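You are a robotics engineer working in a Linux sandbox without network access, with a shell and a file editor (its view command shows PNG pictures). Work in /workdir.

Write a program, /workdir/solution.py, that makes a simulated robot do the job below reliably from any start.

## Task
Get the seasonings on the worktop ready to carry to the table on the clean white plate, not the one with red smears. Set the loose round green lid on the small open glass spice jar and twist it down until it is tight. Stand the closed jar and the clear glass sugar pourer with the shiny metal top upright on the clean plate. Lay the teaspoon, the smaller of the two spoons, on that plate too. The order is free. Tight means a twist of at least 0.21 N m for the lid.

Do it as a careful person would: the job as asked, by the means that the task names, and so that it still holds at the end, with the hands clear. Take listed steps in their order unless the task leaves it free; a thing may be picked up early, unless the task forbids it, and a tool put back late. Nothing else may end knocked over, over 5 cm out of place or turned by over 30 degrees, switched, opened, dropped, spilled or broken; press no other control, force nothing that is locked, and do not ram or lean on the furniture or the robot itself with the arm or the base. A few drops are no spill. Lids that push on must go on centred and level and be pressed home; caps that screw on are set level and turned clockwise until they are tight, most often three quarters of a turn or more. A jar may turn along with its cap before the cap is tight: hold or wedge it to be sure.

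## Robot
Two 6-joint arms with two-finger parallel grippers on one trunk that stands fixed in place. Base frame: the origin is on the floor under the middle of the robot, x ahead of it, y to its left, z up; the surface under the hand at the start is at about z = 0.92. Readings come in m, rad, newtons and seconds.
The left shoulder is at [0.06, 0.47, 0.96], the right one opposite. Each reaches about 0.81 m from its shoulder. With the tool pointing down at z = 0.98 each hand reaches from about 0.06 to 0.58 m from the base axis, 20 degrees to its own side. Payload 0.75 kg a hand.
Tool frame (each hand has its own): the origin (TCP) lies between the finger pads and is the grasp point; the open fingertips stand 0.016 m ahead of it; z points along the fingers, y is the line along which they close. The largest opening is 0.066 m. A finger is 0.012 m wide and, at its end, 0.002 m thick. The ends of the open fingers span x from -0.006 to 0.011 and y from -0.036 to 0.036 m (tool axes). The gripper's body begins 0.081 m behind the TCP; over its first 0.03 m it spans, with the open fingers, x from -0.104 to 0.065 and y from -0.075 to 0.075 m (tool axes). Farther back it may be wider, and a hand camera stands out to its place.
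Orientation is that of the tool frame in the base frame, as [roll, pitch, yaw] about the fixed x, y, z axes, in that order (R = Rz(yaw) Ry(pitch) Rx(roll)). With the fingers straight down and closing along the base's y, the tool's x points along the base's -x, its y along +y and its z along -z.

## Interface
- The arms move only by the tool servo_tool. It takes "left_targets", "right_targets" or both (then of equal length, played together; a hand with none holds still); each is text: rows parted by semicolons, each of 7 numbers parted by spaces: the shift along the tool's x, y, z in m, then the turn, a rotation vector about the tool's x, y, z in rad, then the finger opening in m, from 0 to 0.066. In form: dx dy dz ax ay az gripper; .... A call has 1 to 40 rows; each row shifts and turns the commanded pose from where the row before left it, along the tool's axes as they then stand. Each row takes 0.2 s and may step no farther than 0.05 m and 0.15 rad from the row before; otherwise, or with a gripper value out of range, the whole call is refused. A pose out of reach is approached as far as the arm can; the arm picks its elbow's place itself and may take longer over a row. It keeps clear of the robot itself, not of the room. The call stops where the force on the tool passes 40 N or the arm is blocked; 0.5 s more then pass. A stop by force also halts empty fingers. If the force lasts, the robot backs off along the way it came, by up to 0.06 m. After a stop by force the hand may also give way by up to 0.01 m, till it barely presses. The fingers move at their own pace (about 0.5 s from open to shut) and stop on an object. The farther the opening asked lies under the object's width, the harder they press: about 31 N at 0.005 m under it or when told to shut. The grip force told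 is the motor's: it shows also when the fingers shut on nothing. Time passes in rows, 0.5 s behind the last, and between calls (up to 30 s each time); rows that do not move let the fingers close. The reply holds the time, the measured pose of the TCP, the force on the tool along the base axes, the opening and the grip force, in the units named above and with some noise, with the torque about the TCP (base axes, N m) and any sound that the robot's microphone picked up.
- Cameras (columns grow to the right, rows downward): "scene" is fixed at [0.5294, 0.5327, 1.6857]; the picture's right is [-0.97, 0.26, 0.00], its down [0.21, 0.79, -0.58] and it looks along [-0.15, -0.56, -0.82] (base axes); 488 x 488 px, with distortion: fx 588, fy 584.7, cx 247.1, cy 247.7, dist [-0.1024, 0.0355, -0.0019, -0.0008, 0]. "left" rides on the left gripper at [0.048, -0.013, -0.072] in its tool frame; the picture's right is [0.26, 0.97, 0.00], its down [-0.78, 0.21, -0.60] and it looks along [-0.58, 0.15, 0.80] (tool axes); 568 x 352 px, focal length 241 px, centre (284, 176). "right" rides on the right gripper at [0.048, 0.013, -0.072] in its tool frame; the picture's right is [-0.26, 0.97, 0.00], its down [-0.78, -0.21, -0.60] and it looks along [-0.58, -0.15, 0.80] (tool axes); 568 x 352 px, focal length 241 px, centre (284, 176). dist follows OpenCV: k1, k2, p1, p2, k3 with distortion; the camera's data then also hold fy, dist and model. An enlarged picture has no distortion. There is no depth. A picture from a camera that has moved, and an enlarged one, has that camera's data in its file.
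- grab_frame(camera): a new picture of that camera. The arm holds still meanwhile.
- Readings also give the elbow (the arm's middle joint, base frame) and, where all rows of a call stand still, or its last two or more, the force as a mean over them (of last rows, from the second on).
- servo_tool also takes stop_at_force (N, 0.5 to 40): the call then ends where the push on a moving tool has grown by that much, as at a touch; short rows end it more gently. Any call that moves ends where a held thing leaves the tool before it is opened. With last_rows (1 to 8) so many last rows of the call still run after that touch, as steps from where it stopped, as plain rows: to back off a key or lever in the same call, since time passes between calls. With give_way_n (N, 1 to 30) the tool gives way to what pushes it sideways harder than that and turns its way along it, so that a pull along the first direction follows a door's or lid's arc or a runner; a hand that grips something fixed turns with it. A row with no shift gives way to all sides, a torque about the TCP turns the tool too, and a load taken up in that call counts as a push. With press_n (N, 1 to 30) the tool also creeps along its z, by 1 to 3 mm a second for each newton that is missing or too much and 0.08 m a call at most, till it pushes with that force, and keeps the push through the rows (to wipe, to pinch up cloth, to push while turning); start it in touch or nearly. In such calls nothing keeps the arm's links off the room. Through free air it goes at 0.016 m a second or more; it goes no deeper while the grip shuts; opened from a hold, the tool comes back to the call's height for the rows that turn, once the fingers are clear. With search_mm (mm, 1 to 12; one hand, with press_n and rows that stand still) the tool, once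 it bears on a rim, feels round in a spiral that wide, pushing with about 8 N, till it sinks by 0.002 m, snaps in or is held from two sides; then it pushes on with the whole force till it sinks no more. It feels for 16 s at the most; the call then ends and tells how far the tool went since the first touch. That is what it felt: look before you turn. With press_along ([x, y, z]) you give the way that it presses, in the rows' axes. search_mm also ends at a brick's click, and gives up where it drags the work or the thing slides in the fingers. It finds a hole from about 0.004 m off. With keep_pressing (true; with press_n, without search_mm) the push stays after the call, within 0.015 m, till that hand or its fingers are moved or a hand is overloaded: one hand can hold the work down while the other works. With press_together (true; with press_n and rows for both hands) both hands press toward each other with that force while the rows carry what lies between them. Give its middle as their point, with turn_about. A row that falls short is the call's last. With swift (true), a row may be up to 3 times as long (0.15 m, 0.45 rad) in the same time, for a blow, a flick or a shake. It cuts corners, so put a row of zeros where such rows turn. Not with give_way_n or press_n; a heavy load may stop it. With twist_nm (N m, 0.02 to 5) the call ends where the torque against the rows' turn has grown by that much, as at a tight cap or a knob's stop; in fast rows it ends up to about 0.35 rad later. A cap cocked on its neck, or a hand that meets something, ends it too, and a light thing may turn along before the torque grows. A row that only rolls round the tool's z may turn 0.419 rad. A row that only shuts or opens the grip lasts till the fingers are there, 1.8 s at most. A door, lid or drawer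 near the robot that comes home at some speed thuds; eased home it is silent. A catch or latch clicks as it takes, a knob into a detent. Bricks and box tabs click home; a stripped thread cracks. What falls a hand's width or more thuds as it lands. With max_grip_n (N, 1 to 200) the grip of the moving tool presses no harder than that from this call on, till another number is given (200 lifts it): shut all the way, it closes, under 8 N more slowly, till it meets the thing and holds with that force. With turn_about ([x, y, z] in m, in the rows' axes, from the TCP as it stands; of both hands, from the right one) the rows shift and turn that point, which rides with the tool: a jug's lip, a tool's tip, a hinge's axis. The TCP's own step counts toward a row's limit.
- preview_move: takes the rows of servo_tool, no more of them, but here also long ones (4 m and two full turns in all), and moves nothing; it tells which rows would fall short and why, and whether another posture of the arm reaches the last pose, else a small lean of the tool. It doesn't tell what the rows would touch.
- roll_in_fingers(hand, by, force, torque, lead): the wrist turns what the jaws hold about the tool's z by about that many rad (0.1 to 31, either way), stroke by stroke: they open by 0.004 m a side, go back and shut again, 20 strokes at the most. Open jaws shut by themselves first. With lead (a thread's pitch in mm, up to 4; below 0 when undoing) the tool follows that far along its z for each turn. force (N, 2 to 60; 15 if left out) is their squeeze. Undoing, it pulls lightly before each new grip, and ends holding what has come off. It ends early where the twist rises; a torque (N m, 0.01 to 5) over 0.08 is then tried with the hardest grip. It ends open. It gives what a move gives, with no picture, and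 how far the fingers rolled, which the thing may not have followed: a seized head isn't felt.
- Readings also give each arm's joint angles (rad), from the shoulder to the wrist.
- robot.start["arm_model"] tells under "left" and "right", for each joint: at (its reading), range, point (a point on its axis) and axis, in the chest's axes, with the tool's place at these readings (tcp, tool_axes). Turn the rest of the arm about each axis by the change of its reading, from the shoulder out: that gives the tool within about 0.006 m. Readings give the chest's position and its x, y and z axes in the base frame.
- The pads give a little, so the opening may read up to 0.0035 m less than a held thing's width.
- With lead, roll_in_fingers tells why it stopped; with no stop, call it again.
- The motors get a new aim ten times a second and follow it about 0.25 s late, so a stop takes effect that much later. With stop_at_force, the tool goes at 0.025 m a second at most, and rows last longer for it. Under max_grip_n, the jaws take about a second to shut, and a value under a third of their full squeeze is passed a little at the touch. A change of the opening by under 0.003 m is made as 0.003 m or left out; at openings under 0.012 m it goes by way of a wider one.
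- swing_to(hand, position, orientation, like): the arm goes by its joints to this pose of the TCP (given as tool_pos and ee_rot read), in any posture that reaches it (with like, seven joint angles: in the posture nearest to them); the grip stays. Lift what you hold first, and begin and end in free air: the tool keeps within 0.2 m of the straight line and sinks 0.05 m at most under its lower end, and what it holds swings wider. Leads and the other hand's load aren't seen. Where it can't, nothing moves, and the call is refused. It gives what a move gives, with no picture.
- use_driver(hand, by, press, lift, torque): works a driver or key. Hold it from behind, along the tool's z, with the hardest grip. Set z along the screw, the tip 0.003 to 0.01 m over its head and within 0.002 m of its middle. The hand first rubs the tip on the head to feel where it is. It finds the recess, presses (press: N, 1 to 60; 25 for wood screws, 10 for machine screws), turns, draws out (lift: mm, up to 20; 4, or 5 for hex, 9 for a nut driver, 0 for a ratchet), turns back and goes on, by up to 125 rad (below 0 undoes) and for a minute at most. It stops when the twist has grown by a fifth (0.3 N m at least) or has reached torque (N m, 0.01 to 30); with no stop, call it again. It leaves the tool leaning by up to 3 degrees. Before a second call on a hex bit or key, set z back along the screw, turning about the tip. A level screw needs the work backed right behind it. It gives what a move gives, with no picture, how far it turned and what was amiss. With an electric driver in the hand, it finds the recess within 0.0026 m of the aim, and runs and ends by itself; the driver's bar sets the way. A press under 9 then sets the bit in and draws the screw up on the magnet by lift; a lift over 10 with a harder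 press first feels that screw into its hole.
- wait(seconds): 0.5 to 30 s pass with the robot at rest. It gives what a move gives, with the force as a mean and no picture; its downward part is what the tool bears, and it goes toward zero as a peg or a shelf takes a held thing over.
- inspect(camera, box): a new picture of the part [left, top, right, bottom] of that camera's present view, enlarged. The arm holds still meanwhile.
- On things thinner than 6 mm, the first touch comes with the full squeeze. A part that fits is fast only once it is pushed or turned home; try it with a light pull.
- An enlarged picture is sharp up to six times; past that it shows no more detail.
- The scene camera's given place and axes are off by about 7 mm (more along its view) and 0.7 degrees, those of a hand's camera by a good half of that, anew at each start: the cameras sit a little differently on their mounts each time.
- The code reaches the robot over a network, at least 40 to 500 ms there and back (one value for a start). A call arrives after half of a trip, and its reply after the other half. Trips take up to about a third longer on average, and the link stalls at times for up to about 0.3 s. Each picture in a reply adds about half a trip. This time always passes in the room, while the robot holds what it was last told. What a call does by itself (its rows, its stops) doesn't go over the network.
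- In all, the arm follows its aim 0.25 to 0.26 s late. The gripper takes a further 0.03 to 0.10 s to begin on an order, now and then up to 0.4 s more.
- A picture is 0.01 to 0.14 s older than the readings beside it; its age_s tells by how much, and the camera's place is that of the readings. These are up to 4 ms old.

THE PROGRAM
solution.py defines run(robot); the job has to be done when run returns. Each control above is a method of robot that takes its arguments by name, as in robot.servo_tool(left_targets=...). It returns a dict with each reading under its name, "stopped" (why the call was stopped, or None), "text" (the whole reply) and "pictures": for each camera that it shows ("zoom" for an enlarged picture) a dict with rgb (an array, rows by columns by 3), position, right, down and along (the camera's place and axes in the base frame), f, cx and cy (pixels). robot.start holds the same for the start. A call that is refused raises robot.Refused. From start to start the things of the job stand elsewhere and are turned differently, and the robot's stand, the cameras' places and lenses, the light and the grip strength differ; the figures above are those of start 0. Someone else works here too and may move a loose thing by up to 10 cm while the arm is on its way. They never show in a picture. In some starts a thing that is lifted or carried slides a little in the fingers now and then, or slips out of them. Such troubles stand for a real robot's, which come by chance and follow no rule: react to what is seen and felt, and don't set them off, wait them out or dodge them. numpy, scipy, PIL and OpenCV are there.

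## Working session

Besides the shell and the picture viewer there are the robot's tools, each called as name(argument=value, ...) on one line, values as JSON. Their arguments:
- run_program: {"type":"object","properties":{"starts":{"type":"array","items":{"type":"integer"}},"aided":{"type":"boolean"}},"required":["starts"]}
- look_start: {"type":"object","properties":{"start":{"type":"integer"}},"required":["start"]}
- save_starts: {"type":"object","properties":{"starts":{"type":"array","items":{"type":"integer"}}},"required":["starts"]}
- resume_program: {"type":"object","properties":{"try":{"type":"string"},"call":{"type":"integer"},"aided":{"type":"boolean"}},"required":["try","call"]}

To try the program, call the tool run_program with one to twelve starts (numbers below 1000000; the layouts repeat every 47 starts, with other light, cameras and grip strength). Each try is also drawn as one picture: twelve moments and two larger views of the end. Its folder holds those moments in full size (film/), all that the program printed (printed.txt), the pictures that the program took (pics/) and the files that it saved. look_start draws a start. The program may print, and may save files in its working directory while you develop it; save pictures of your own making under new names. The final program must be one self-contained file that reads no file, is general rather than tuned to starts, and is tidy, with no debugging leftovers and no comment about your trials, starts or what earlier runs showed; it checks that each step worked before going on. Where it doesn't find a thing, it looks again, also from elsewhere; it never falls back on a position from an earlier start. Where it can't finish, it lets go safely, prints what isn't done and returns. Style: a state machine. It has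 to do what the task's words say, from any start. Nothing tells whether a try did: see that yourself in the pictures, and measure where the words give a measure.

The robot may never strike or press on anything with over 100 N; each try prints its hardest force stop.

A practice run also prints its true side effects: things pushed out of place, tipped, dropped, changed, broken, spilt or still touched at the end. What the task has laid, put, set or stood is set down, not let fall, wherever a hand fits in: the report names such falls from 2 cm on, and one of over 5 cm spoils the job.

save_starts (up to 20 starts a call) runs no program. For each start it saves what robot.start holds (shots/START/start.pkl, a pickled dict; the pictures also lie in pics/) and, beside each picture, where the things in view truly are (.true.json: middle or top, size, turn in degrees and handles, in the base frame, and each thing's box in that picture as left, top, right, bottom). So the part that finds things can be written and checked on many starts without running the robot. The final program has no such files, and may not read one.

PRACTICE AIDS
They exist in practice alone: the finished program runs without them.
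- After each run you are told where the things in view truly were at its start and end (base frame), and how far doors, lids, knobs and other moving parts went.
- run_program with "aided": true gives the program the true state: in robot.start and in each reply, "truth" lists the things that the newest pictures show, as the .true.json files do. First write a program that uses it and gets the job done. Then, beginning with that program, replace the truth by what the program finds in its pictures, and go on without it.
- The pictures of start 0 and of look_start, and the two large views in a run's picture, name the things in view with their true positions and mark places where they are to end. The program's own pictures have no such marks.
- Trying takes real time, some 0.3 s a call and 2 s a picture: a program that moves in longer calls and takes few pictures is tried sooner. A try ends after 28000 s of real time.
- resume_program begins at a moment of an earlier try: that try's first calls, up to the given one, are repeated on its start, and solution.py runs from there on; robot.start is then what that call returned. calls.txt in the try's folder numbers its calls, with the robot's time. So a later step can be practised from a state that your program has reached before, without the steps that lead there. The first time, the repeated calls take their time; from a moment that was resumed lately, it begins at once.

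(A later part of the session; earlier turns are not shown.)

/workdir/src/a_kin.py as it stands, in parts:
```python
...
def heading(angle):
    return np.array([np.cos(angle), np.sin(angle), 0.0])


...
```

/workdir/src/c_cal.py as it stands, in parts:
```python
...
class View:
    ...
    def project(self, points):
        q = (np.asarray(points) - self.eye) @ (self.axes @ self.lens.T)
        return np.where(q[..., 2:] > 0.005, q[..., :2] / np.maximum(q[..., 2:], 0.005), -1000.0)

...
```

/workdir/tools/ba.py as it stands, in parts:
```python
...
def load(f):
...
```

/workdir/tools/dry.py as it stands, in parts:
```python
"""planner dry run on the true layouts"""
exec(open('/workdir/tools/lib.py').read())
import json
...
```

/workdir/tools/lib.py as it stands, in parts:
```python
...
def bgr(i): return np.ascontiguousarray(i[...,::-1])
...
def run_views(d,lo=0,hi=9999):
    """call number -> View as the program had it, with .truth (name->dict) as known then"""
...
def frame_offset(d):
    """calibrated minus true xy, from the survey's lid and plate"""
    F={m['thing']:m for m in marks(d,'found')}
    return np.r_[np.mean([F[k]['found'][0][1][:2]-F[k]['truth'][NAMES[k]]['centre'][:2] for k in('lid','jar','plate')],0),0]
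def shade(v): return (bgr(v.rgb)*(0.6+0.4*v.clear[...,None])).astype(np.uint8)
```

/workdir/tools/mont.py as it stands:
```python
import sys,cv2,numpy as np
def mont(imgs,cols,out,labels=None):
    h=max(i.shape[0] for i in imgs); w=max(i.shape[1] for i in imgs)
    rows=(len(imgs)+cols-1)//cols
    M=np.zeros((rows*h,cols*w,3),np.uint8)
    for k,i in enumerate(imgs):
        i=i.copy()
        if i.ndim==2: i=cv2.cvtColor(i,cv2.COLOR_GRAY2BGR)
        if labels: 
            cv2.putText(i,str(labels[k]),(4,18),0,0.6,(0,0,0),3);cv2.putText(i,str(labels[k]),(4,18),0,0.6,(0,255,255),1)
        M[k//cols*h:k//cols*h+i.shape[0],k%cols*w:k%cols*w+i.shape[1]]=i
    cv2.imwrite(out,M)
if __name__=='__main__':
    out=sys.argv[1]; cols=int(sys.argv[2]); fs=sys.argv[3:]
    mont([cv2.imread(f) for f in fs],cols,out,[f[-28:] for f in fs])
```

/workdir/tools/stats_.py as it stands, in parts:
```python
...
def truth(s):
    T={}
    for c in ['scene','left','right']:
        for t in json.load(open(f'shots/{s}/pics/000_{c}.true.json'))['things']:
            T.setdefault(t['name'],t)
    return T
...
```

run_program(starts=[0,21,3,5], aided=true)

```text
start 0: the program ran to its end; ended at 288 s after 131 calls; force stops 0; side effects: spice jar is still touched; spice jar/cap is still touched; picture: runs/012_start0/film.png
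truly, at the start (base frame, m): teaspoon middle [0.31, 0.016, 0.927], turned -63.0 degrees; side plate middle [0.361, 0.231, 0.93], turned -5.0 degrees; spice jar middle [0.455, -0.022, 0.97], turned 91.0 degrees; sugar pourer middle [0.57, 0.005, 0.987], turned 37.0 degrees; lid middle [0.43, -0.25, 0.929], turned -90.0 degrees; coffee tin lid middle [0.605, -0.145, 0.988], turned -90.0 degrees; dishwasher tablet middle [0.547, -0.242, 0.931], turned -86.0 degrees; ground coffee tin middle [0.605, -0.145, 0.955], turned -90.0 degrees; tumbler middle [0.555, 0.295, 0.966], turned -90.0 degrees; dishwasher tablet middle [0.546, -0.283, 0.931], turned -96.0 degrees; mug middle [0.598, 0.175, 0.967], turned 155.0 degrees; tablet dish middle [0.565, -0.28, 0.934], turned -90.0 degrees; dishwasher tablet middle [0.585, -0.26, 0.931], turned -82.0 degrees; dishwasher tablet middle [0.582, -0.312, 0.931], turned -102.0 degrees
truly, at the end (base frame, m): teaspoon middle [0.323, 0.223, 0.936], turned 101.0 degrees; side plate middle [0.361, 0.231, 0.93], turned -5.0 degrees; spice jar middle [0.408, -0.102, 0.97], turned 89.0 degrees; sugar pourer middle [0.57, 0.005, 0.987], turned 37.0 degrees; lid middle [0.409, -0.1, 1.019], turned 162.0 degrees; coffee tin lid middle [0.605, -0.145, 0.988], turned -90.0 degrees; ground coffee tin middle [0.605, -0.145, 0.955], turned -90.0 degrees; dishwasher tablet middle [0.547, -0.242, 0.931], turned -86.0 degrees; dishwasher tablet middle [0.546, -0.283, 0.931], turned -96.0 degrees; dishwasher tablet middle [0.585, -0.26, 0.931], turned -82.0 degrees; tablet dish middle [0.565, -0.28, 0.934], turned -90.0 degrees; dishwasher tablet middle [0.582, -0.312, 0.931], turned -102.0 degrees; kettle switch middle [0.693, -0.143, 0.958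], turned to 0.0 degrees (shut 0.0, open 14.0); mug middle [0.598, 0.175, 0.967], turned 155.0 degrees; kitchen scale tare button middle [0.699, 0.08, 0.939], slid to -0.0 (shut 0.0, open 0.002); left hot plate heat dial middle [0.643, -0.39, 0.963], turned to 210.0 degrees (shut 210.0, open 0.0)
truly, parts that move: kitchen scale tare button slides from 0 (shut) to 2 (open) mm: -0 at the start, -0 to -0 on the way, -0 at the end; kettle lid turns from 0 (shut) to 82 (open) degrees: -0 at the start, -0 to -0 on the way, -0 at the end; kettle switch turns from 0 (shut) to 14 (open) degrees: 0 at the start, 0 to 0 on the way, 0 at the end; top drawer slides from 0 (shut) to 585 (open) mm: 0 at the start, 0 to 0 on the way, 0 at the end; left hot plate heat dial turns from 210 (shut) to 0 (open) degrees: 210 at the start, 210 to 210 on the way, 210 at the end
the lid didn't go down over the jar's neck

start 21: the program ran to its end; ended at 434 s after 225 calls; force stops 0; side effects: none; picture: runs/012_start21/film.png
truly, at the start (base frame, m): teaspoon middle [0.314, -0.07, 0.927], turned -24.0 degrees; side plate middle [0.322, 0.167, 0.93], turned -2.0 degrees; spice jar middle [0.451, -0.088, 0.97], turned 45.0 degrees; sugar pourer middle [0.593, -0.029, 0.987], turned -57.0 degrees; lid middle [0.43, -0.25, 0.929], turned -90.0 degrees; coffee tin lid middle [0.605, -0.145, 0.988], turned -90.0 degrees; dishwasher tablet middle [0.547, -0.242, 0.931], turned -86.0 degrees; dishwasher tablet middle [0.546, -0.283, 0.931], turned -96.0 degrees; ground coffee tin middle [0.605, -0.145, 0.955], turned -90.0 degrees; mug middle [0.598, 0.175, 0.967], turned 155.0 degrees; tumbler middle [0.555, 0.295, 0.966], turned -90.0 degrees; tablet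 dish middle [0.565, -0.28, 0.934], turned -90.0 degrees; dishwasher tablet middle [0.585, -0.26, 0.931], turned -82.0 degrees; dishwasher tablet middle [0.582, -0.312, 0.931], turned -102.0 degrees
truly, at the end (base frame, m): teaspoon middle [0.28, 0.159, 0.937], turned 101.0 degrees; side plate middle [0.322, 0.167, 0.93], turned -2.0 degrees; spice jar middle [0.314, 0.203, 0.976], turned 58.0 degrees; sugar pourer middle [0.327, 0.138, 0.994], turned -33.0 degrees; spoon middle [0.35, 0.55, 0.929], turned -90.0 degrees; lid middle [0.314, 0.203, 1.021], turned -93.0 degrees; mug middle [0.565, 0.485, 0.967], turned -55.0 degrees; dish brush middle [0.55, -0.53, 0.94], turned -88.0 degrees; worn scouring pad middle [0.572, 0.615, 0.926]
truly, parts that move: kitchen scale tare button slides from 0 (shut) to 2 (open) mm: -0 at the start, -0 to -0 on the way, -0 at the end; kettle lid turns from 0 (shut) to 82 (open) degrees: -0 at the start, -0 to -0 on the way, -0 at the end; kettle switch turns from 0 (shut) to 14 (open) degrees: 0 at the start, 0 to 0 on the way, 0 at the end; top drawer slides from 0 (shut) to 585 (open) mm: 0 at the start, 0 to 0 on the way, 0 at the end; left hot plate heat dial turns from 210 (shut) to 0 (open) degrees: 210 at the start, 210 to 210 on the way, 210 at the end

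start 3: the program ran to its end; ended at 319 s after 141 calls; force stops 1, the hardest at 40 N; side effects: spice jar is still touched; picture: runs/012_start3/film.png
truly, at the start (base frame, m): teaspoon middle [0.434, -0.101, 0.927], turned -5.0 degrees; side plate middle [0.456, 0.172, 0.93], turned -12.0 degrees; spice jar middle [0.563, -0.106, 0.97], turned 32.0 degrees; sugar pourer middle [0.66, 0.057, 0.987], turned -9.0 degrees; lid middle [0.53, -0.25, 0.929], turned -90.0 degrees
truly, at the end (base frame, m): teaspoon middle [0.408, 0.177, 0.938], turned 88.0 degrees; side plate middle [0.456, 0.172, 0.93], turned -12.0 degrees; spice jar middle [0.414, -0.144, 0.97], turned 33.0 degrees; sugar pourer middle [0.66, 0.057, 0.987], turned -9.0 degrees; lid middle [0.413, -0.144, 1.017], turned 34.0 degrees; dishwasher tablet middle [0.647, -0.242, 0.931], turned -86.0 degrees; coffee tin lid middle [0.705, -0.145, 0.988], turned -90.0 degrees; dishwasher tablet middle [0.646, -0.283, 0.931], turned -96.0 degrees; ground coffee tin middle [0.705, -0.145, 0.955], turned -90.0 degrees; tablet dish middle [0.665, -0.28, 0.934], turned -90.0 degrees; dishwasher tablet middle [0.685, -0.26, 0.931], turned -82.0 degrees; dishwasher tablet middle [0.682, -0.312, 0.931], turned -102.0 degrees; kettle switch middle [0.793, -0.143, 0.958], turned to 0.0 degrees (shut 0.0, open 14.0); left hot plate heat dial middle [0.743, -0.39, 0.963], turned to 210.0 degrees (shut 210.0, open 0.0); mug middle [0.698, 0.175, 0.967], turned 155.0 degrees; kitchen scale tare button middle [0.799, 0.08, 0.939], slid to -0.0 (shut 0.0, open 0.002)
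truly, parts that move: kitchen scale tare button slides from 0 (shut) to 2 (open) mm: -0 at the start, -0 to -0 on the way, -0 at the end; kettle switch turns from 0 (shut) to 14 (open) degrees: 0 at the start, 0 to 0 on the way, 0 at the end; top drawer slides from 0 (shut) to 585 (open) mm: 0 at the start, 0 to 0 on the way, 0 at the end; kettle lid turns from 0 (shut) to 82 (open) degrees: -0 at the start, -0 to -0 on the way, -0 at the end; left hot plate heat dial turns from 210 (shut) to 0 (open) degrees: 210 at the start, 210 to 210 on the way, 210 at the end
the lid isn't in the fingers as it should be

start 5: the program ran to its end; ended at 153 s after 82 calls; force stops 0; side effects: spice jar is still touched; picture: runs/012_start5/film.png
truly, at the start (base frame, m): teaspoon middle [0.35, -0.125, 0.927], turned -97.0 degrees; side plate middle [0.383, 0.101, 0.93], turned -178.0 degrees; spice jar middle [0.415, -0.094, 0.97], turned -87.0 degrees; sugar pourer middle [0.567, -0.031, 0.987], turned -106.0 degrees; lid middle [0.43, -0.3, 0.929], turned -90.0 degrees; tumbler middle [0.555, 0.245, 0.966], turned -90.0 degrees; mug middle [0.598, 0.125, 0.967], turned 155.0 degrees; coffee tin lid middle [0.605, -0.195, 0.988], turned -90.0 degrees; dishwasher tablet middle [0.547, -0.292, 0.931], turned -86.0 degrees; ground coffee tin middle [0.605, -0.195, 0.955], turned -90.0 degrees; dishwasher tablet middle [0.546, -0.333, 0.931], turned -96.0 degrees; tablet dish middle [0.565, -0.33, 0.934], turned -90.0 degrees; dishwasher tablet middle [0.585, -0.31, 0.931], turned -82.0 degrees
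truly, at the end (base frame, m): teaspoon middle [0.34, 0.088, 0.937], turned -82.0 degrees; side plate middle [0.383, 0.101, 0.93], turned -178.0 degrees; spice jar middle [0.379, -0.174, 0.984], turned -90.0 degrees; sugar pourer middle [0.567, -0.031, 0.987], turned -106.0 degrees; lid middle [0.43, -0.3, 0.929], turned -90.0 degrees; dishwasher tablet middle [0.547, -0.292, 0.931], turned -86.0 degrees; coffee tin lid middle [0.605, -0.195, 0.988], turned -90.0 degrees; ground coffee tin middle [0.605, -0.195, 0.955], turned -90.0 degrees; tablet dish middle [0.565, -0.33, 0.934], turned -90.0 degrees; dishwasher tablet middle [0.585, -0.31, 0.931], turned -82.0 degrees; spoon middle [0.35, 0.5, 0.929], turned -90.0 degrees; dishwasher tablet middle [0.582, -0.362, 0.931], turned -102.0 degrees; kettle switch middle [0.693, -0.193, 0.958], turned to 0.0 degrees (shut 0.0, open 14.0); top drawer middle [0.514, -0.007, 0.724], slid to 0.0 (shut 0.0, open 0.585); mug middle [0.598, 0.125, 0.967], turned 155.0 degrees; left hot plate heat dial middle [0.643, -0.44, 0.963], turned to 210.0 degrees (shut 210.0, open 0.0)
truly, parts that move: kitchen scale tare button slides from 0 (shut) to 2 (open) mm: -0 at the start, -0 to -0 on the way, -0 at the end; kettle lid turns from 0 (shut) to 82 (open) degrees: -0 at the start, -0 to -0 on the way, -0 at the end; kettle switch turns from 0 (shut) to 14 (open) degrees: 0 at the start, 0 to 0 on the way, 0 at the end; left hot plate heat dial turns from 210 (shut) to 0 (open) degrees: 210 at the start, 210 to 210 on the way, 210 at the end; top drawer slides from 0 (shut) to 585 (open) mm: 0 at the start, 0 to 0 on the way, 0 at the end; second drawer slides from 0 (shut) to 585 (open) mm: 0 at the start, 0 to 0 on the way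, 0 at the end
there is no way to set the jar down
```

```bash
cd /workdir; for s in 21 0; do echo == $s; python3 tools/tr.py runs/012_start$s; done
```

```text
== 21
0 0s state survey
43 87s surveyed share=1.0
43 87s state lay_spoon
43 87s plan spoon cost=1.455 left goal=[274. 158. 101.] p0.25
51 126s at grasp spoon miss=[ 0.2  0.7 -0.9  0.1  0.  -0.1]
52 127s shut spoon width=5.1 miss=[ 0.5  0.9 -1.8  0.1  0.2  0.2]
53 136s carried spoon width=5.1 miss=[ 0.2 -0.6  0.  -0.  -0.1 -0.5]
     rv: pla 0.39/0.2 [0 0], jar 0.34/0.2 [0 0], pou 0.35/0.2 [0 0]
57 141s down spoon width=5.1 miss=[ 1.6  0.4 -0.3 -0.2 -0.3 -0.1]
     rv: pla 0.36/0.5 [0 0], jar 0.34/0.2 [0 0], pou 0.35/0.2 [0 0], spo -0.05/1.8 [0 0]
61 144s moved spoon score=-0.046 new=0.311 shift=[ 30.7 -78.2 189.2]
61 144s placed spoon goal=[274. 158. 101.]
61 144s state lay_spoon
61 144s plan spoon cost=0.592 left goal=[274. 158. 101.] p0.00
     rv: spo 0.10/0.8 [0 0]
65 157s moved spoon score=0.097 new=0.457 shift=[ -25.7   80.2 2924. ]
65 157s state ready_jar
65 157s plan jar cost=0.837 right goal=[ 431. -125.   43.] p0.75
     rv: jar 0.30/0.4 [0 0], spo 0.16/0.2 [0 0], pou 0.38/0.6 [0 0], spo 0.15/0.2 [0 0]
76 179s at grasp jar miss=[-0.1  0.3 -0.5  0.  -0.  -0.1]
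77 180s shut jar width=42.2 miss=[-0.7  0.9 -0.4 -0.2 -0.   0.2]
78 183s carried jar width=42.2 miss=[ 0.3 -0.2  0.4  0.  -0.4  0.1]
     rv: pou 0.34/0.2 [0 0], spo 0.15/0.2 [0 0]
82 187s down jar width=42.2 miss=[ 0.2 -0.7 -0.4  0.3 -0.4 -0.1]
     rv: pou 0.23/0.4 [0 0], spo 0.16/0.2 [0 0]
86 191s placed jar goal=[ 431. -125.   43.]
86 191s state ready_jar
86 191s state steady_jar
     rv: pou 0.34/0.2 [0 0], spo 0.18/0.2 [0 0], pou 0.16/0.3 [0 0], jar 0.37/2.8 [0 0]
96 215s at grasp jar miss=[ 0.3  0.1 -0.2  0.2  0.1 -0.1]
97 217s shut jar width=41.1 miss=[ 1.3  0.1 -0.3  0.3  0.2  0.1]
97 217s state take_lid
     rv: pou 0.26/0.2 [0 0]
109 238s at grasp lid miss=[ 1.8  0.   0.5 -0.  -0.4  0.1]
110 240s shut lid width=37.4 miss=[ 2.6  0.8  1.2  0.2 -0.5  0.2]
110 240s state seat_lid
114 250s lid lid score=0.686 shift=[-3.9 -0.3  0. ] floor=0.108
117 255s over lid miss=[ 0.1 -0.5 -0.7  0.  -0.   0. ]
118 servo_tool >> the right tool went since the first touch: [-0.0004, 0.0, -0.01] | stopped in row 5 (right hand): it sank and bears again, or is held from two sides; the commanded pose is now the measured one
118 264s sought lid miss=[  0.6   0.5 -13.7  -1.3   0.1   0. ]
120 264s lid lid score=0.586 shift=[ 0.6 -0.2  0. ] floor=0.091
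121 267s state twist_lid
124 268s lid lid score=0.569 shift=[ 0.1 -1.4  0. ] floor=0.09
141 290s stroke lid turned=2.4 torques=[7, 13, 5, 7, 8, 9, 9, 10, 6, 12, 10, 6]
145 296s lid lid score=0.674 shift=[-7.   0.1  0. ] floor=0.096
168 324s stroke lid turned=4.7 torques=[5, 7, 10, 7, 6, 12, 8, 11, 11, 24, 27, 31, 39, 40, 44, 54]
171 325s lid lid score=0.619 shift=[ 6.5 -2.1  0. ] floor=0.083
177 342s state stand_jar
177 342s plan jar cost=3.013 left goal=[311. 205. -47.] p0.90
     rv: pou 0.33/0.3 [0 0], spo 0.15/0.2 [0 0], spo 0.15/0.2 [0 0], jar 0.26/1.6 [0 0]
190 362s at grasp jar miss=[ 0.8 -0.7  1.4 -0.3  0.2  0.1]
191 363s shut jar width=41.4 miss=[ 1.8 -0.8  1.2 -0.4 -0.   0.1]
193 373s carried jar width=41.4 miss=[ 0.4  1.4  3.4 -0.8  0.1  1. ]
     rv: pou 0.34/0.2 [0 0]
198 379s down jar width=41.4 miss=[ 0.7  0.8  1.  -0.9 -0.2  0.9]
     rv: pou 0.28/0.3 [0 0], spo 0.06/0.4 [0 0]
202 384s moved spoon score=0.064 new=0.51 shift=[  64.    43.8 1390. ]
     rv: jar 0.37/2.3 [0 0]
202 384s placed jar goal=[311. 205. -47.]
202 384s state stand_pourer
202 384s plan pourer cost=1.893 right goal=[329. 138.  66.] p0.95
     rv: spo 0.08/0.2 [0 0], jar 0.09/0.3 [0 0], pou 0.36/0.4 [0 0], spo 0.08/0.2 [0 0], jar 0.09/0.3 [0 0]
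212 406s at grasp pourer miss=[-0.   0.2  0.3 -0.1 -0.  -0.1]
213 408s shut pourer width=26.0 miss=[0.  0.6 0.7 0.  0.1 0.2]
214 416s carried pourer width=26.0 miss=[ 0.1 -0.8 -0.6 -0.   0.2 -0.3]
     rv: pla 0.36/0.2 [0 0], spo 0.13/0.2 [0 0], jar 0.12/0.2 [0 0]
218 421s down pourer width=26.0 miss=[-0.6  2.6 -0.6  0.6 -0.3  0.3]
     rv: spo 0.08/0.2 [0 0], jar 0.09/0.4 [0 0], pou 0.03/0.3 [0 0]
222 425s placed pourer goal=[329. 138.  66.]
222 425s state check
     rv: spo 0.08/0.2 [0 0], jar 0.11/0.3 [0 0], pou -0.13/0.2 [0 0]
== 0
0 0s state survey
43 90s surveyed share=1.0
43 90s state lay_spoon
43 90s plan spoon cost=0.632 left goal=[318. 223. 101.] p0.00
     rv: pou 0.38/0.4 [0 0], pou 0.33/0.4 [0 0], spo -0.00/2.0 [0 0]
49 124s moved spoon score=-0.0 new=0.824 shift=[ -17.6  -87.4 -156. ]
49 124s state lay_spoon
49 124s plan spoon cost=1.054 left goal=[318. 223. 101.] p0.25
     rv: pou 0.38/0.4 [0 0]
61 143s at grasp spoon miss=[ 0.4  0.5 -0.2  0.1 -0.  -0.2]
62 144s shut spoon width=5.0 miss=[ 0.2  0.2 -0.1 -0.   0.2 -0.2]
64 156s carried spoon width=5.0 miss=[-0.5  0.1  0.  -0.1 -0.1 -0.2]
     rv: pou 0.39/0.4 [0 0]
68 162s down spoon width=5.0 miss=[ 0.   0.4 -1.1 -0.1 -0.2 -0. ]
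     rv: pou 0.39/0.4 [0 0], spo -0.01/1.8 [0 0]
72 166s placed spoon goal=[318. 223. 101.]
72 166s state ready_jar
72 166s plan jar cost=0.888 right goal=[ 410. -100.   47.] p0.75
     rv: jar 0.39/0.7 [0 0], spo -0.13/0.5 [0 0]
77 183s moved spoon score=-0.134 new=0.413 shift=[   9.4    7.2 3169.2]
77 183s state ready_jar
77 183s plan jar cost=0.888 right goal=[ 410. -100.   47.] p0.75
     rv: jar 0.40/0.7 [0 0], spo 0.37/0.5 [0 0]
85 195s at grasp jar miss=[ 0.4  0.8  0.8  0.2 -0.3  0.1]
86 196s shut jar width=40.9 miss=[ 0.6  1.   1.   0.2 -0.3  0.1]
87 200s carried jar width=40.9 miss=[-0.5  2.1  0.6  0.1 -0.1  0.4]
     rv: pou 0.40/0.4 [0 0], spo 0.35/0.6 [0 0]
91 205s down jar width=40.9 miss=[-0.7  0.1  1.   0.5 -0.6  0. ]
     rv: pou 0.31/0.6 [0 0], spo 0.34/0.7 [0 0]
95 210s placed jar goal=[ 410. -100.   47.]
95 210s state ready_jar
95 210s state steady_jar
     rv: pou 0.40/0.4 [0 0], spo 0.39/0.5 [0 0], pou 0.21/0.6 [0 0], spo 0.40/0.5 [0 0], jar 0.38/3.0 [0 0]
109 239s at grasp jar miss=[ 0.9  0.6 -1.8  0.1 -0.   0.4]
110 241s shut jar width=40.6 miss=[-0.3 -0.3 -1.3  0.  -0.1 -0.1]
110 241s state take_lid
     rv: pou 0.39/0.7 [0 0], spo 0.39/0.5 [0 0], jar 0.31/0.2 [0 0], pou 0.33/0.5 [0 0], spo 0.39/0.5 [0 0], jar 0.26/0.2 [0 0]
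122 264s at grasp lid miss=[-0.7  0.3 -2.1  0.1  0.   0.1]
123 266s shut lid width=37.5 miss=[-0.7  0.2 -2.3  0.   0.1  0.1]
123 266s state seat_lid
127 276s lid lid score=0.68 shift=[-3.8 -2.2  0. ] floor=0.112
128 278s over lid miss=[-0.4  0.3 -0.4  0.1  0.  -0. ]
129 servo_tool >> the right tool went since the first touch: [0.0009, -0.0001, -0.0103] | stopped in row 5 (right hand): it sank and bears again, or is held from two sides; the commanded pose is now the measured one
129 287s sought lid miss=[  1.4   0.7 -14.5   1.   -0.9  -0.2]
131 287s lid lid score=0.549 shift=[-1.9  1.1  0. ] floor=0.104
```

View /workdir/runs/012_start21/film.png

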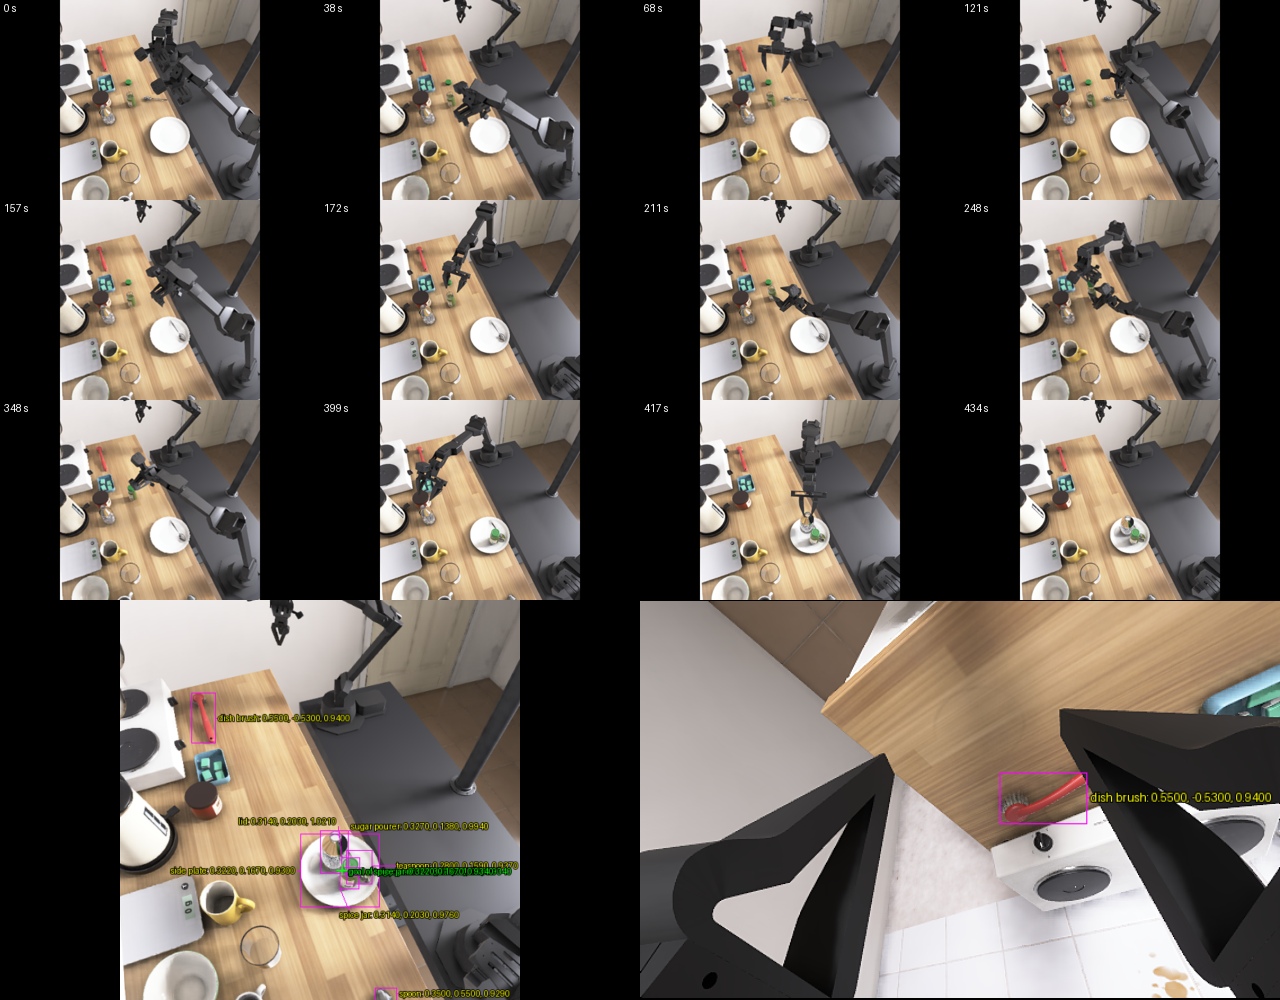

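```bash
cd /workdir && for s in 3 5; do echo == $s; python3 tools/tr.py runs/012_start$s | cut -c1-330; done
```

```text
== 3
0 0s state survey
43 93s surveyed share=1.0
43 93s state lay_spoon
43 93s plan spoon cost=5.0 None goal=None None
43 93s plan spoon cost=5.0 None goal=None None
43 93s plan spoon cost=5.96 left goal=[412. 179.  79.] p0.75
     rv: pou 0.35/0.5 [0 0], pou 0.22/0.6 [0 0]
52 138s at grasp spoon miss=[ 0.8 -0.3  0.6  0.  -0.1  0.1]
53 140s shut spoon width=4.6 miss=[ 0.8 -0.1  0.3  0.1 -0.2  0.1]
54 148s carried spoon width=4.6 miss=[-0.4 -1.   2.1 -0.2  0.2 -0.4]
     rv: jar 0.35/0.3 [0 0], pou 0.20/0.3 [0 0]
58 153s down spoon width=4.6 miss=[ 0.2  0.1 -1.6 -0.2  0.1  0.1]
     rv: jar 0.35/0.3 [0 0], pou 0.22/0.3 [0 0], spo 0.26/2.1 [0 0]
62 158s placed spoon goal=[412. 179.  79.]
62 158s state ready_jar
62 158s plan jar cost=1.431 right goal=[ 448. -125.   42.] p0.75
     rv: jar 0.35/0.5 [0 0], spo 0.20/0.3 [0 0], spo 0.19/0.3 [0 0]
73 185s at grasp jar miss=[-0.1  0.4 -0.1  0.3 -0.2 -0.1]
74 187s shut jar width=42.3 miss=[-0.1  0.5 -0.4  0.3 -0.2 -0.1]
75 191s carried jar width=42.3 miss=[ 0.7  0.8 -0.2 -0.   0.  -0. ]
     rv: pou 0.27/0.3 [0 0], spo 0.19/0.4 [0 0]
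80 197s down jar width=42.3 miss=[-0.6  1.  -0.4  0.3 -0.3  0.1]
     rv: pou 0.26/0.4 [0 0], spo 0.19/0.7 [0 0]
84 202s placed jar goal=[ 448. -125.   42.]
84 202s state ready_jar
84 202s state steady_jar
     rv: pou 0.28/0.3 [0 0], spo 0.24/0.3 [0 0], jar 0.35/0.2 [0 0], pou 0.25/0.3 [0 0], spo 0.20/0.3 [0 0], jar 0.13/2.9 [0 0]
95 229s at grasp jar miss=[ 0.6 -0.3  0.8 -0.1  0.1  0.2]
96 231s shut jar width=40.5 miss=[ 1.3 -0.5  0.9 -0.3 -0.1  0. ]
96 231s state take_lid
     rv: pou 0.36/0.4 [0 0], spo 0.16/0.3 [0 0], jar 0.34/0.3 [0 0], pou 0.26/0.3 [0 0], spo 0.15/0.3 [0 0], jar 0.14/0.3 [0 0]
103 248s at grasp lid miss=[ 0.4 -0.2 -1.1 -0.  -0.   0. ]
104 250s shut lid width=37.3 miss=[ 0.2 -0.3 -1.4 -0.1  0.   0.1]
104 250s state seat_lid
108 260s lid lid score=0.531 shift=[-0.1 -0.9  0. ] floor=0.108
110 264s over lid miss=[-0.6  0.   0.6 -0.1 -0.  -0. ]
111 servo_tool >> the right tool went since the first touch: [0.0019, 0.0021, -0.012] | stopped in row 5 (right hand): it sank and bears again, or is held from two sides; the commanded pose is now the measured one
111 277s sought lid miss=[  1.3   2.1 -19.3  -0.6   0.5   0.4]
113 277s lid lid score=0.503 shift=[0.  1.5 0. ] floor=0.089
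114 280s state twist_lid
117 282s lid lid score=0.569 shift=[2.1 3.4 0. ] floor=0.083
135 307s stroke lid turned=2.6 torques=[7, 8, 6, 8, 9, 6, 6, 11, 9, 8, 9, 7, 9]
139 314s lid lid score=0.154 shift=[-18.6  -2.    0. ] floor=0.092
140 servo_tool >> stops so far: 1, the hardest at 40 N | stopped in row 3 (right hand): the force on the tool passed its limit at 40 N (the readings are from after the stop) (hand on the other arm); the commanded pose is now the measured one
141 servo_tool >> stops so far: 1, the hardest at 40 N
== 5
0 0s state survey
1 swing_to >> head pan, tilt: [-0.148, 0.731]
2 servo_tool >> head pan, tilt: [-0.148, 0.731]
3 swing_to >> head pan, tilt: [-0.148, 0.731]
4 servo_tool >> head pan, tilt: [-0.148, 0.731]
5 servo_tool >> head pan, tilt: [-0.148, 0.731]
7 servo_tool >> head pan, tilt: [-0.148, 0.731]
9 servo_tool >> head pan, tilt: [-0.148, 0.731]
11 servo_tool >> head pan, tilt: [-0.148, 0.731]
13 servo_tool >> head pan, tilt: [-0.148, 0.731]
15 servo_tool >> head pan, tilt: [-0.148, 0.731]
17 servo_tool >> head pan, tilt: [-0.148, 0.731]
19 servo_tool >> head pan, tilt: [-0.148, 0.731]
21 servo_tool >> head pan, tilt: [-0.148, 0.731]
23 servo_tool >> head pan, tilt: [-0.148, 0.731]
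24 servo_tool >> head pan, tilt: [-0.148, 0.731]
26 servo_tool >> head pan, tilt: [-0.148, 0.731]
28 servo_tool >> head pan, tilt: [-0.148, 0.731]
30 servo_tool >> head pan, tilt: [-0.148, 0.731]
32 servo_tool >> head pan, tilt: [-0.148, 0.731]
34 servo_tool >> head pan, tilt: [-0.148, 0.731]
36 servo_tool >> head pan, tilt: [-0.148, 0.731]
38 servo_tool >> head pan, tilt: [-0.148, 0.731]
40 servo_tool >> head pan, tilt: [-0.148, 0.731]
42 servo_tool >> head pan, tilt: [-0.148, 0.731]
43 79s surveyed share=0.999
43 79s state lay_spoon
43 79s plan spoon cost=2.911 right goal=[338.  90. -79.] p0.52
44 servo_tool >> head pan, tilt: [-0.148, 0.731]
47 servo_tool >> head pan, tilt: [-0.148, 0.731]
50 servo_tool >> head pan, tilt: [-0.148, 0.731]
51 servo_tool >> head pan, tilt: [-0.148, 0.731]
     rv: pou 0.35/0.1 [0 0]
51 113s at grasp spoon miss=[-0.4  0.4  0.1  0.2  0.1 -0.1]
52 servo_tool >> head pan, tilt: [-0.148, 0.731]
52 114s shut spoon width=5.1 miss=[ 0.2  0.9  0.6  0.2 -0.  -0.1]
53 servo_tool >> head pan, tilt: [-0.148, 0.731]
53 121s carried spoon width=5.1 miss=[-0.6 -0.4  0.8 -0.  -0.4  0.1]
56 servo_tool >> head pan, tilt: [-0.148, 0.731]
57 servo_tool >> head pan, tilt: [-0.148, 0.731]
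58 servo_tool >> head pan, tilt: [-0.148, 0.731]
     rv: pla 0.34/0.3 [0 0]
58 126s down spoon width=5.1 miss=[ 1.5 -0.4  0.8  0.4 -0.3 -0.1]
59 servo_tool >> head pan, tilt: [-0.148, 0.731]
60 servo_tool >> head pan, tilt: [-0.148, 0.731]
62 130s placed spoon goal=[338.  90. -79.]
62 130s state ready_jar
62 130s plan jar cost=1.011 right goal=[ 381. -175.   43.] p0.75
63 servo_tool >> head pan, tilt: [-0.148, 0.731]
64 servo_tool >> head pan, tilt: [-0.148, 0.731]
67 servo_tool >> head pan, tilt: [-0.148, 0.731]
70 servo_tool >> head pan, tilt: [-0.148, 0.731]
71 servo_tool >> head pan, tilt: [-0.148, 0.731]
72 servo_tool >> head pan, tilt: [-0.148, 0.731]
     rv: jar 0.34/0.4 [0 0], spo 0.08/0.1 [0 0], pou 0.36/0.5 [0 0], spo 0.18/0.7 [0 0]
72 144s at grasp jar miss=[ 0.2 -0.5  0.   0.3 -0.4 -0.1]
73 servo_tool >> head pan, tilt: [-0.148, 0.731]
73 145s shut jar width=41.1 miss=[-0.  -0.6 -0.3  0.4 -0.4 -0.1]
74 servo_tool >> head pan, tilt: [-0.148, 0.731]
74 148s carried jar width=41.1 miss=[ 0.4  0.7  0.6  0.2 -0.   0.2]
     rv: pla 0.37/0.2 [0 0], spo 0.07/0.5 [0 0]
76 148s moved spoon score=0.065 new=0.369 shift=[  12.   -40.8 6096.8]
77 servo_tool >> head pan, tilt: [-0.148, 0.731]
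77 150s carried jar width=41.1 miss=[-0.4 -0.3  1.   0.4 -0.  -0.2]
     rv: pla 0.36/0.3 [0 0], spo 0.10/0.8 [0 0]
79 150s moved spoon score=0.1 new=0.334 shift=[-10.5  72.4 120. ]
80 servo_tool >> head pan, tilt: [-0.148, 0.731]
80 152s carried jar width=41.1 miss=[-1.9 -1.4 -2.4 -0.   0.2  0.2]
     rv: pla 0.37/0.2 [0 0], spo -0.00/0.5 [0 0]
82 152s moved spoon score=-0.001 new=0.437 shift=[ -0.5 -44.9 -86. ]
```

```bash
cd /workdir && cat > /tmp/v1.py <<'E'
exec(open('/workdir/tools/lib.py').read())
ims=[]
for d,cs in [('runs/012_start0',[126,127,130,131]),('runs/012_start3',[116,117,138,139]),('runs/012_start21',[144,145,170,171])]:
    V=run_views(d,min(cs),max(cs)); off=frame_offset(d)
    for c in cs:
        v=V[c]; im=shade(v); t=v.truth['lid']; p=np.array(t['centre'])+off
        for z in(-.009,.009):
            pts=p+[0,0,z]+0.0193*np.array([heading(a) for a in np.linspace(0,6.28,24)])
            for u in v.project(pts): cv2.circle(im,tuple(np.round(u).astype(int).tolist()),1,(0,0,255),-1)
        cv2.putText(im,'%s %d %s tilt %s'%(d[-7:],c,v.side,t['tilt']),(5,15),0,.5,(0,255,255),1)
        ims.append(im)
rows=[np.hstack(ims[i:i+2]) for i in range(0,len(ims),2)]
cv2.imwrite('view/a.png',np.vstack(rows[:3])); cv2.imwrite('view/b.png',np.vstack(rows[3:]))
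print(pickle.load(open('shots/5/start.pkl','rb'))['text'][-600:])
E
python3 /tmp/v1.py
```

```text
.04]
left_gripper_width: 0.066
left_gripper_force: 0.1
left_joint angles: [1.061, 0.461, 0.0, 0.651, 0.0, 2.046, 1.058]
left_elbow: [0.1508, 0.307, 1.2021]
right_tool_pos: [0.263, -0.1223, 1.1366]
right_ee_rot: [-3.133, -0.005, -3.14]
right_contact_force: [0.1, 0.1, 0.2]
right_torque: [-0.03, 0.07, 0.0]
right_gripper_width: 0.066
right_gripper_force: 0.1
right_joint angles: [1.042, 0.208, 0.0, 1.04, 0.0, 1.904, 1.04]
right_elbow: [0.1201, -0.3661, 1.2411]
chest position: [-0.0, -0.0001, 0.96]
chest axes: [[1.0, -0.0002, 0.0], [0.0002, 1.0, 0.0], [0.0, 0.0, 1.0]]
head pan, tilt: [-0.148, 0.731]
```

View /workdir/view/a.png

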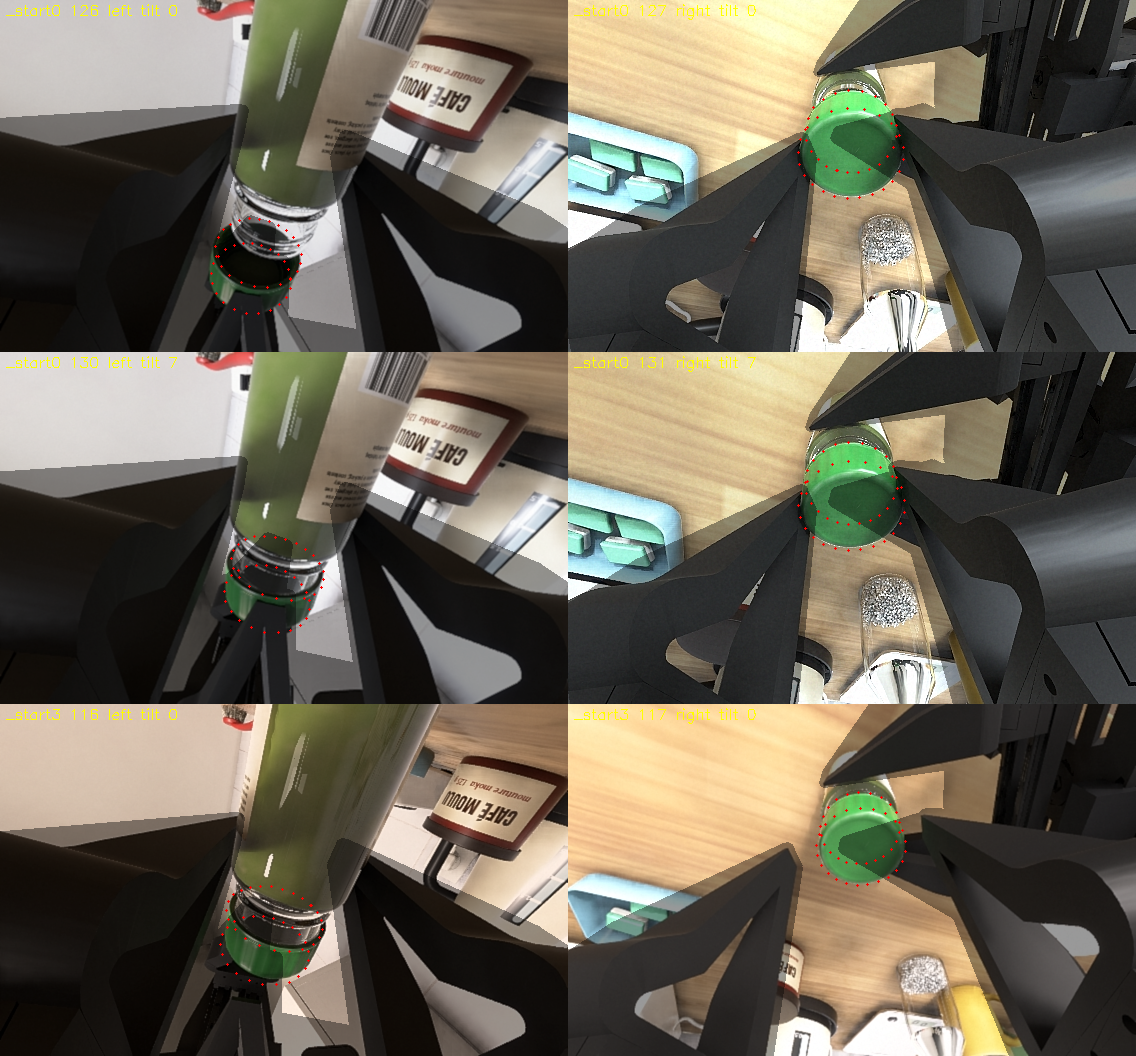

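View /workdir/view/b.png

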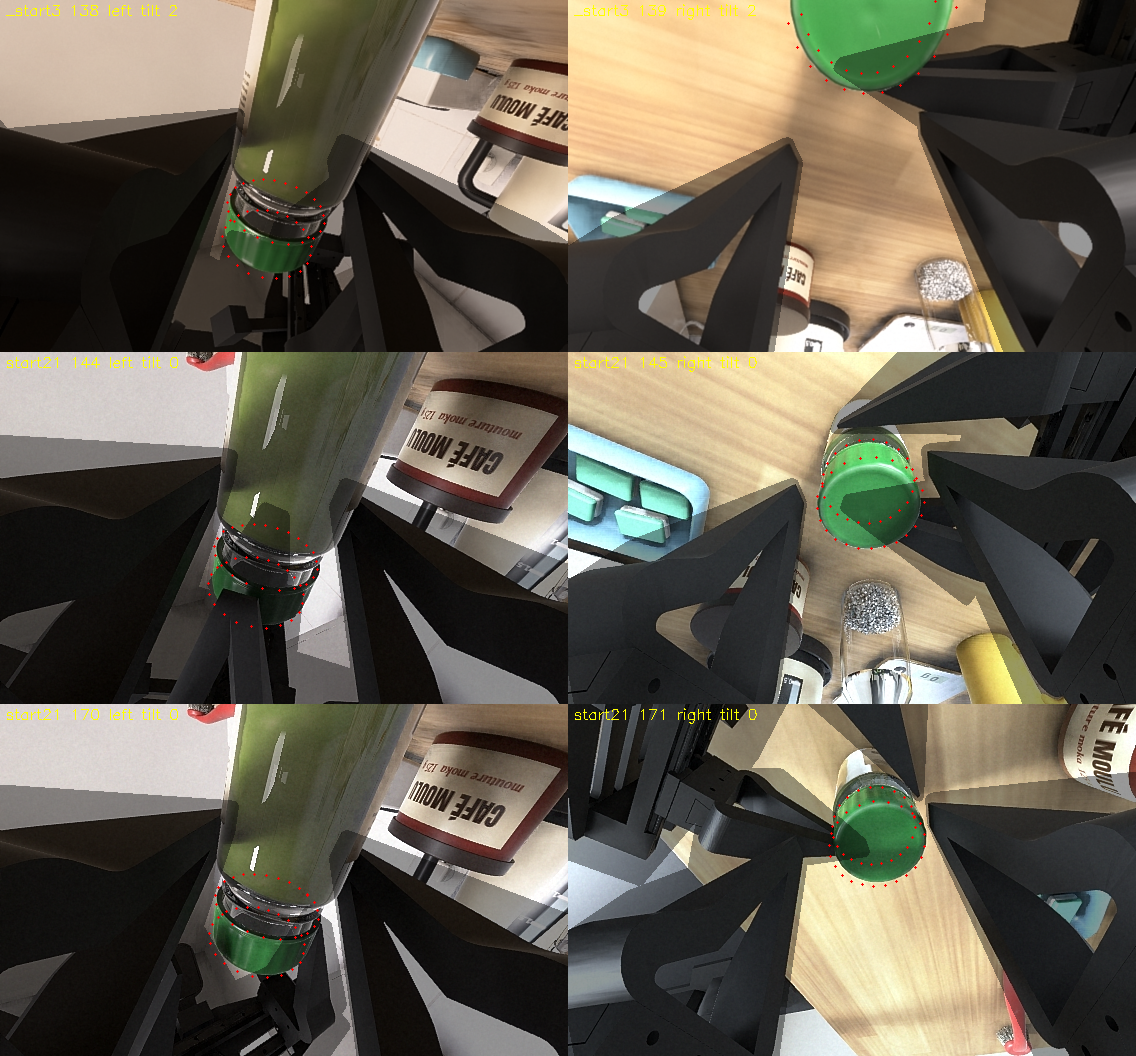

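```bash
cd /workdir && cat > /tmp/v2.py <<'E'
exec(open('/workdir/tools/lib.py').read())
d,lo,hi=sys.argv[1],int(sys.argv[2]),int(sys.argv[3])
L=pickle.load(open(d+'/log.pkl','rb')); n=0
for name,k,r in L[1:]:
    if name=='mark': continue
    n+=1
    if lo<=n<=hi and 'right_tool_pos' in r:
        rows=[x.split() for x in k.get('right_targets','').split(';')] if 'right_targets' in k else []
        print(n,len(rows),np.array(r['right_tool_pos']).round(4)*1e3,np.array(r['right_joint angles']).round(3).tolist(),np.round(r['right_contact_force'],0),np.round(r['right_torque'],2),round(r['right_gripper_width']*1e3,1), np.array(r['left_tool_pos']).round(4)*1e3)
E
python3 /tmp/v2.py runs/012_start3 108 141
```

```text
109 3 [ 446.9 -126.3 1045.4] [0.717, 0.656, 0.0, 0.632, 0.023, 1.859, 0.216] [26. 24. 12.] [-0.2   0.37 -0.01] 37.3 [ 438.5 -133.5  983.5]
110 2 [ 445.9 -127.2 1047.4] [0.717, 0.651, 0.0, 0.635, 0.023, 1.861, 0.216] [ 1.  2. -8.] [ 0.24 -0.29 -0.01] 37.3 [ 438.5 -133.5  983.5]
111 5 [ 447.7 -125.  1027.6] [0.719, 0.653, 0.0, 0.7, 0.021, 1.806, 0.209] [20. 17. 16.] [-0.29  0.57  0.03] 37.3 [ 438.4 -133.7  983.3]
114 2 [ 447.6 -124.5 1027.6] [0.719, 0.651, 0.0, 0.703, 0.023, 1.803, 0.209] [0. 1. 0.] [-0.15  0.07 -0.03] 56.4 [ 438.4 -133.7  983.4]
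115 4 [ 446.5 -128.3 1045.1] [0.716, 0.606, 0.0, 0.723, 0.024, 1.789, 0.122] [23. 21. 10.] [-0.21  0.13 -0.03] 56.4 [ 438.3 -133.7  983.4]
118 2 [ 448.5 -125.7 1037.9] [0.716, 0.606, 0.0, 0.749, 0.024, 1.756, 0.115] [-0. -1.  4.] [-0.17 -0.02 -0.04] 56.4 [ 438.3 -133.7  983.4]
119 2 [ 449.3 -124.  1025.9] [0.717, 0.632, 0.0, 0.744, 0.023, 1.759, 0.112] [-22. -19. -11.] [ 0.3  -0.18 -0.02] 56.4 [ 438.3 -133.7  983.4]
120 2 [ 448.8 -124.  1025.4] [0.717, 0.634, 0.0, 0.74, 0.024, 1.765, 0.112] [-11. -10.  -4.] [ 0.17 -0.26 -0.02] 56.4 [ 438.3 -133.7  983.4]
121 2 [ 449.  -123.7 1025.5] [0.717, 0.641, 0.0, 0.728, 0.024, 1.773, 0.112] [ 9.  8. 12.] [-0.34  0.38  0.02] 37.7 [ 438.6 -133.4  983.4]
122 3 [ 449.2 -123.4 1025.4] [0.717, 0.627, 0.0, 0.754, 0.024, 1.751, 0.113] [16. 13. 23.] [-0.35  0.47  0.01] 37.7 [ 438.9 -133.2  983.3]
123 2 [ 449.3 -123.6 1025.3] [0.719, 0.627, 0.0, 0.754, 0.023, 1.749, 0.3] [ 8.  6. 16.] [-0.23  0.27  0.07] 37.7 [ 439.  -133.2  983.3]
124 2 [ 449.4 -123.8 1025.2] [0.719, 0.628, 0.0, 0.75, 0.019, 1.754, 0.504] [-4. -5.  7.] [-0.17  0.11  0.08] 37.7 [ 439.  -133.2  983.4]
125 2 [ 449.8 -123.8 1025. ] [0.719, 0.628, 0.0, 0.75, 0.019, 1.752, 0.7] [-16. -15.   0.] [-0.19 -0.38  0.06] 37.7 [ 439.2 -133.   983.4]
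126 2 [ 449.9 -124.  1024.8] [0.719, 0.628, 0.0, 0.75, 0.019, 1.752, 0.901] [ 6.  4. 13.] [-0.6   0.13  0.08] 37.7 [ 439.3 -132.9  983.4]
127 2 [ 449.9 -124.2 1024.6] [0.719, 0.628, 0.0, 0.752, 0.019, 1.752, 1.103] [10.  8. 16.] [-0.63  0.1   0.09] 37.7 [ 439.4 -132.9  983.3]
128 2 [ 449.9 -124.3 1024.5] [0.717, 0.628, 0.0, 0.752, 0.019, 1.752, 1.3] [ 9.  7. 16.] [-0.52  0.01  0.06] 37.7 [ 439.5 -132.8  983.3]
129 2 [ 449.8 -124.7 1024.3] [0.717, 0.628, 0.0, 0.756, 0.019, 1.751, 1.503] [11.  7. 16.] [-0.53  0.07  0.06] 37.7 [ 439.5 -132.8  983.3]
130 2 [ 449.6 -124.8 1024.1] [0.717, 0.625, 0.0, 0.759, 0.021, 1.747, 1.702] [15. 12. 21.] [-0.63  0.54  0.11] 37.7 [ 439.5 -132.7  983.3]
131 2 [ 449.5 -124.8 1024.1] [0.717, 0.625, 0.0, 0.761, 0.021, 1.747, 1.901] [ -9. -10.   2.] [-0.09  0.1   0.09] 37.7 [ 439.5 -132.5  983.5]
132 2 [ 449.4 -124.8 1024. ] [0.717, 0.627, 0.0, 0.757, 0.021, 1.751, 2.105] [-22. -21.  -0.] [ 0.06 -0.07  0.09] 37.7 [ 439.6 -132.4  983.5]
133 2 [ 449.5 -124.6 1023.8] [0.717, 0.63, 0.0, 0.752, 0.021, 1.754, 2.307] [-3. -3.  7.] [-0.24  0.19  0.09] 37.7 [ 439.9 -132.3  983.5]
134 2 [ 449.3 -124.4 1023.8] [0.719, 0.63, 0.0, 0.752, 0.021, 1.754, 2.501] [-14. -14.   0.] [-0.03 -0.12  0.07] 37.7 [ 440.  -132.2  983.5]
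135 2 [ 449.2 -124.2 1023.7] [0.719, 0.63, 0.0, 0.752, 0.021, 1.754, 2.704] [-10.  -9.   3.] [-0.2   0.12  0.09] 37.7 [ 440.1 -132.2  983.4]
136 2 [ 449.  -124.  1023.6] [0.719, 0.63, 0.0, 0.752, 0.023, 1.754, 2.704] [3. 2. 2.] [-0.24  0.13 -0.03] 55.7 [ 440.  -132.2  983.5]
137 19 [ 463.9 -131.2 1021. ] [0.696, 0.642, 0.0, 0.742, 0.003, 1.733, 0.138] [ -6. -14.  -9.] [ 0.34 -0.51 -0.51] 55.0 [ 407.4 -151.7  984. ]
140 3 [ 457.7 -133.9 1026.7] [0.7, 0.618, 0.0, 0.764, 0.003, 1.742, 0.12] [-22. -18.  -9.] [-0.12  0.03  0.01] 55.7 [ 402.4 -154.4  984.2]
141 2 [ 458.4 -133.7 1026.8] [0.7, 0.618, 0.0, 0.763, 0.003, 1.74, 0.12] [-8. -7. -1.] [-0.28  0.25 -0.03] 0.0 [ 403.1 -154.1  984.1]
```

```bash
cd /workdir && cat > /tmp/v3.py <<'E'
exec(open('/workdir/tools/lib.py').read())
ims=[]
for d,cs in [('runs/012_start21',[60,61,64,65,201,202,221,222,225]),('runs/012_start0',[71,72,76,77,80]),('runs/012_start3',[61,62,66]),('runs/012_start5',[61,62,65,75,76,82])]:
    V=run_views(d,min(cs),max(cs)); off=frame_offset(d)
    for c in cs:
        if c not in V: continue
        v=V[c]; im=bgr(v.rgb); p=np.array(v.truth['plate']['centre'])+off
        u=v.project(p); r=int(0.11*v.lens[0,0]/np.linalg.norm(v.eye-p)); r=min(r,200)
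        M=np.array([[130/r,0,130-u[0]*130/r],[0,130/r,130-u[1]*130/r]])
        im=cv2.warpAffine(im,M,(260,260),flags=cv2.INTER_CUBIC)
        cv2.putText(im,'%s %d %s'%(d[-7:],c,v.side),(5,15),0,.5,(0,0,255),1)
        ims.append(im)
while len(ims)%5: ims.append(ims[0]*0)
cv2.imwrite('view/a.png',np.vstack([np.hstack(ims[i:i+5]) for i in range(0,len(ims),5)]))
E
python3 /tmp/v3.py
```

```text
(no output)
```

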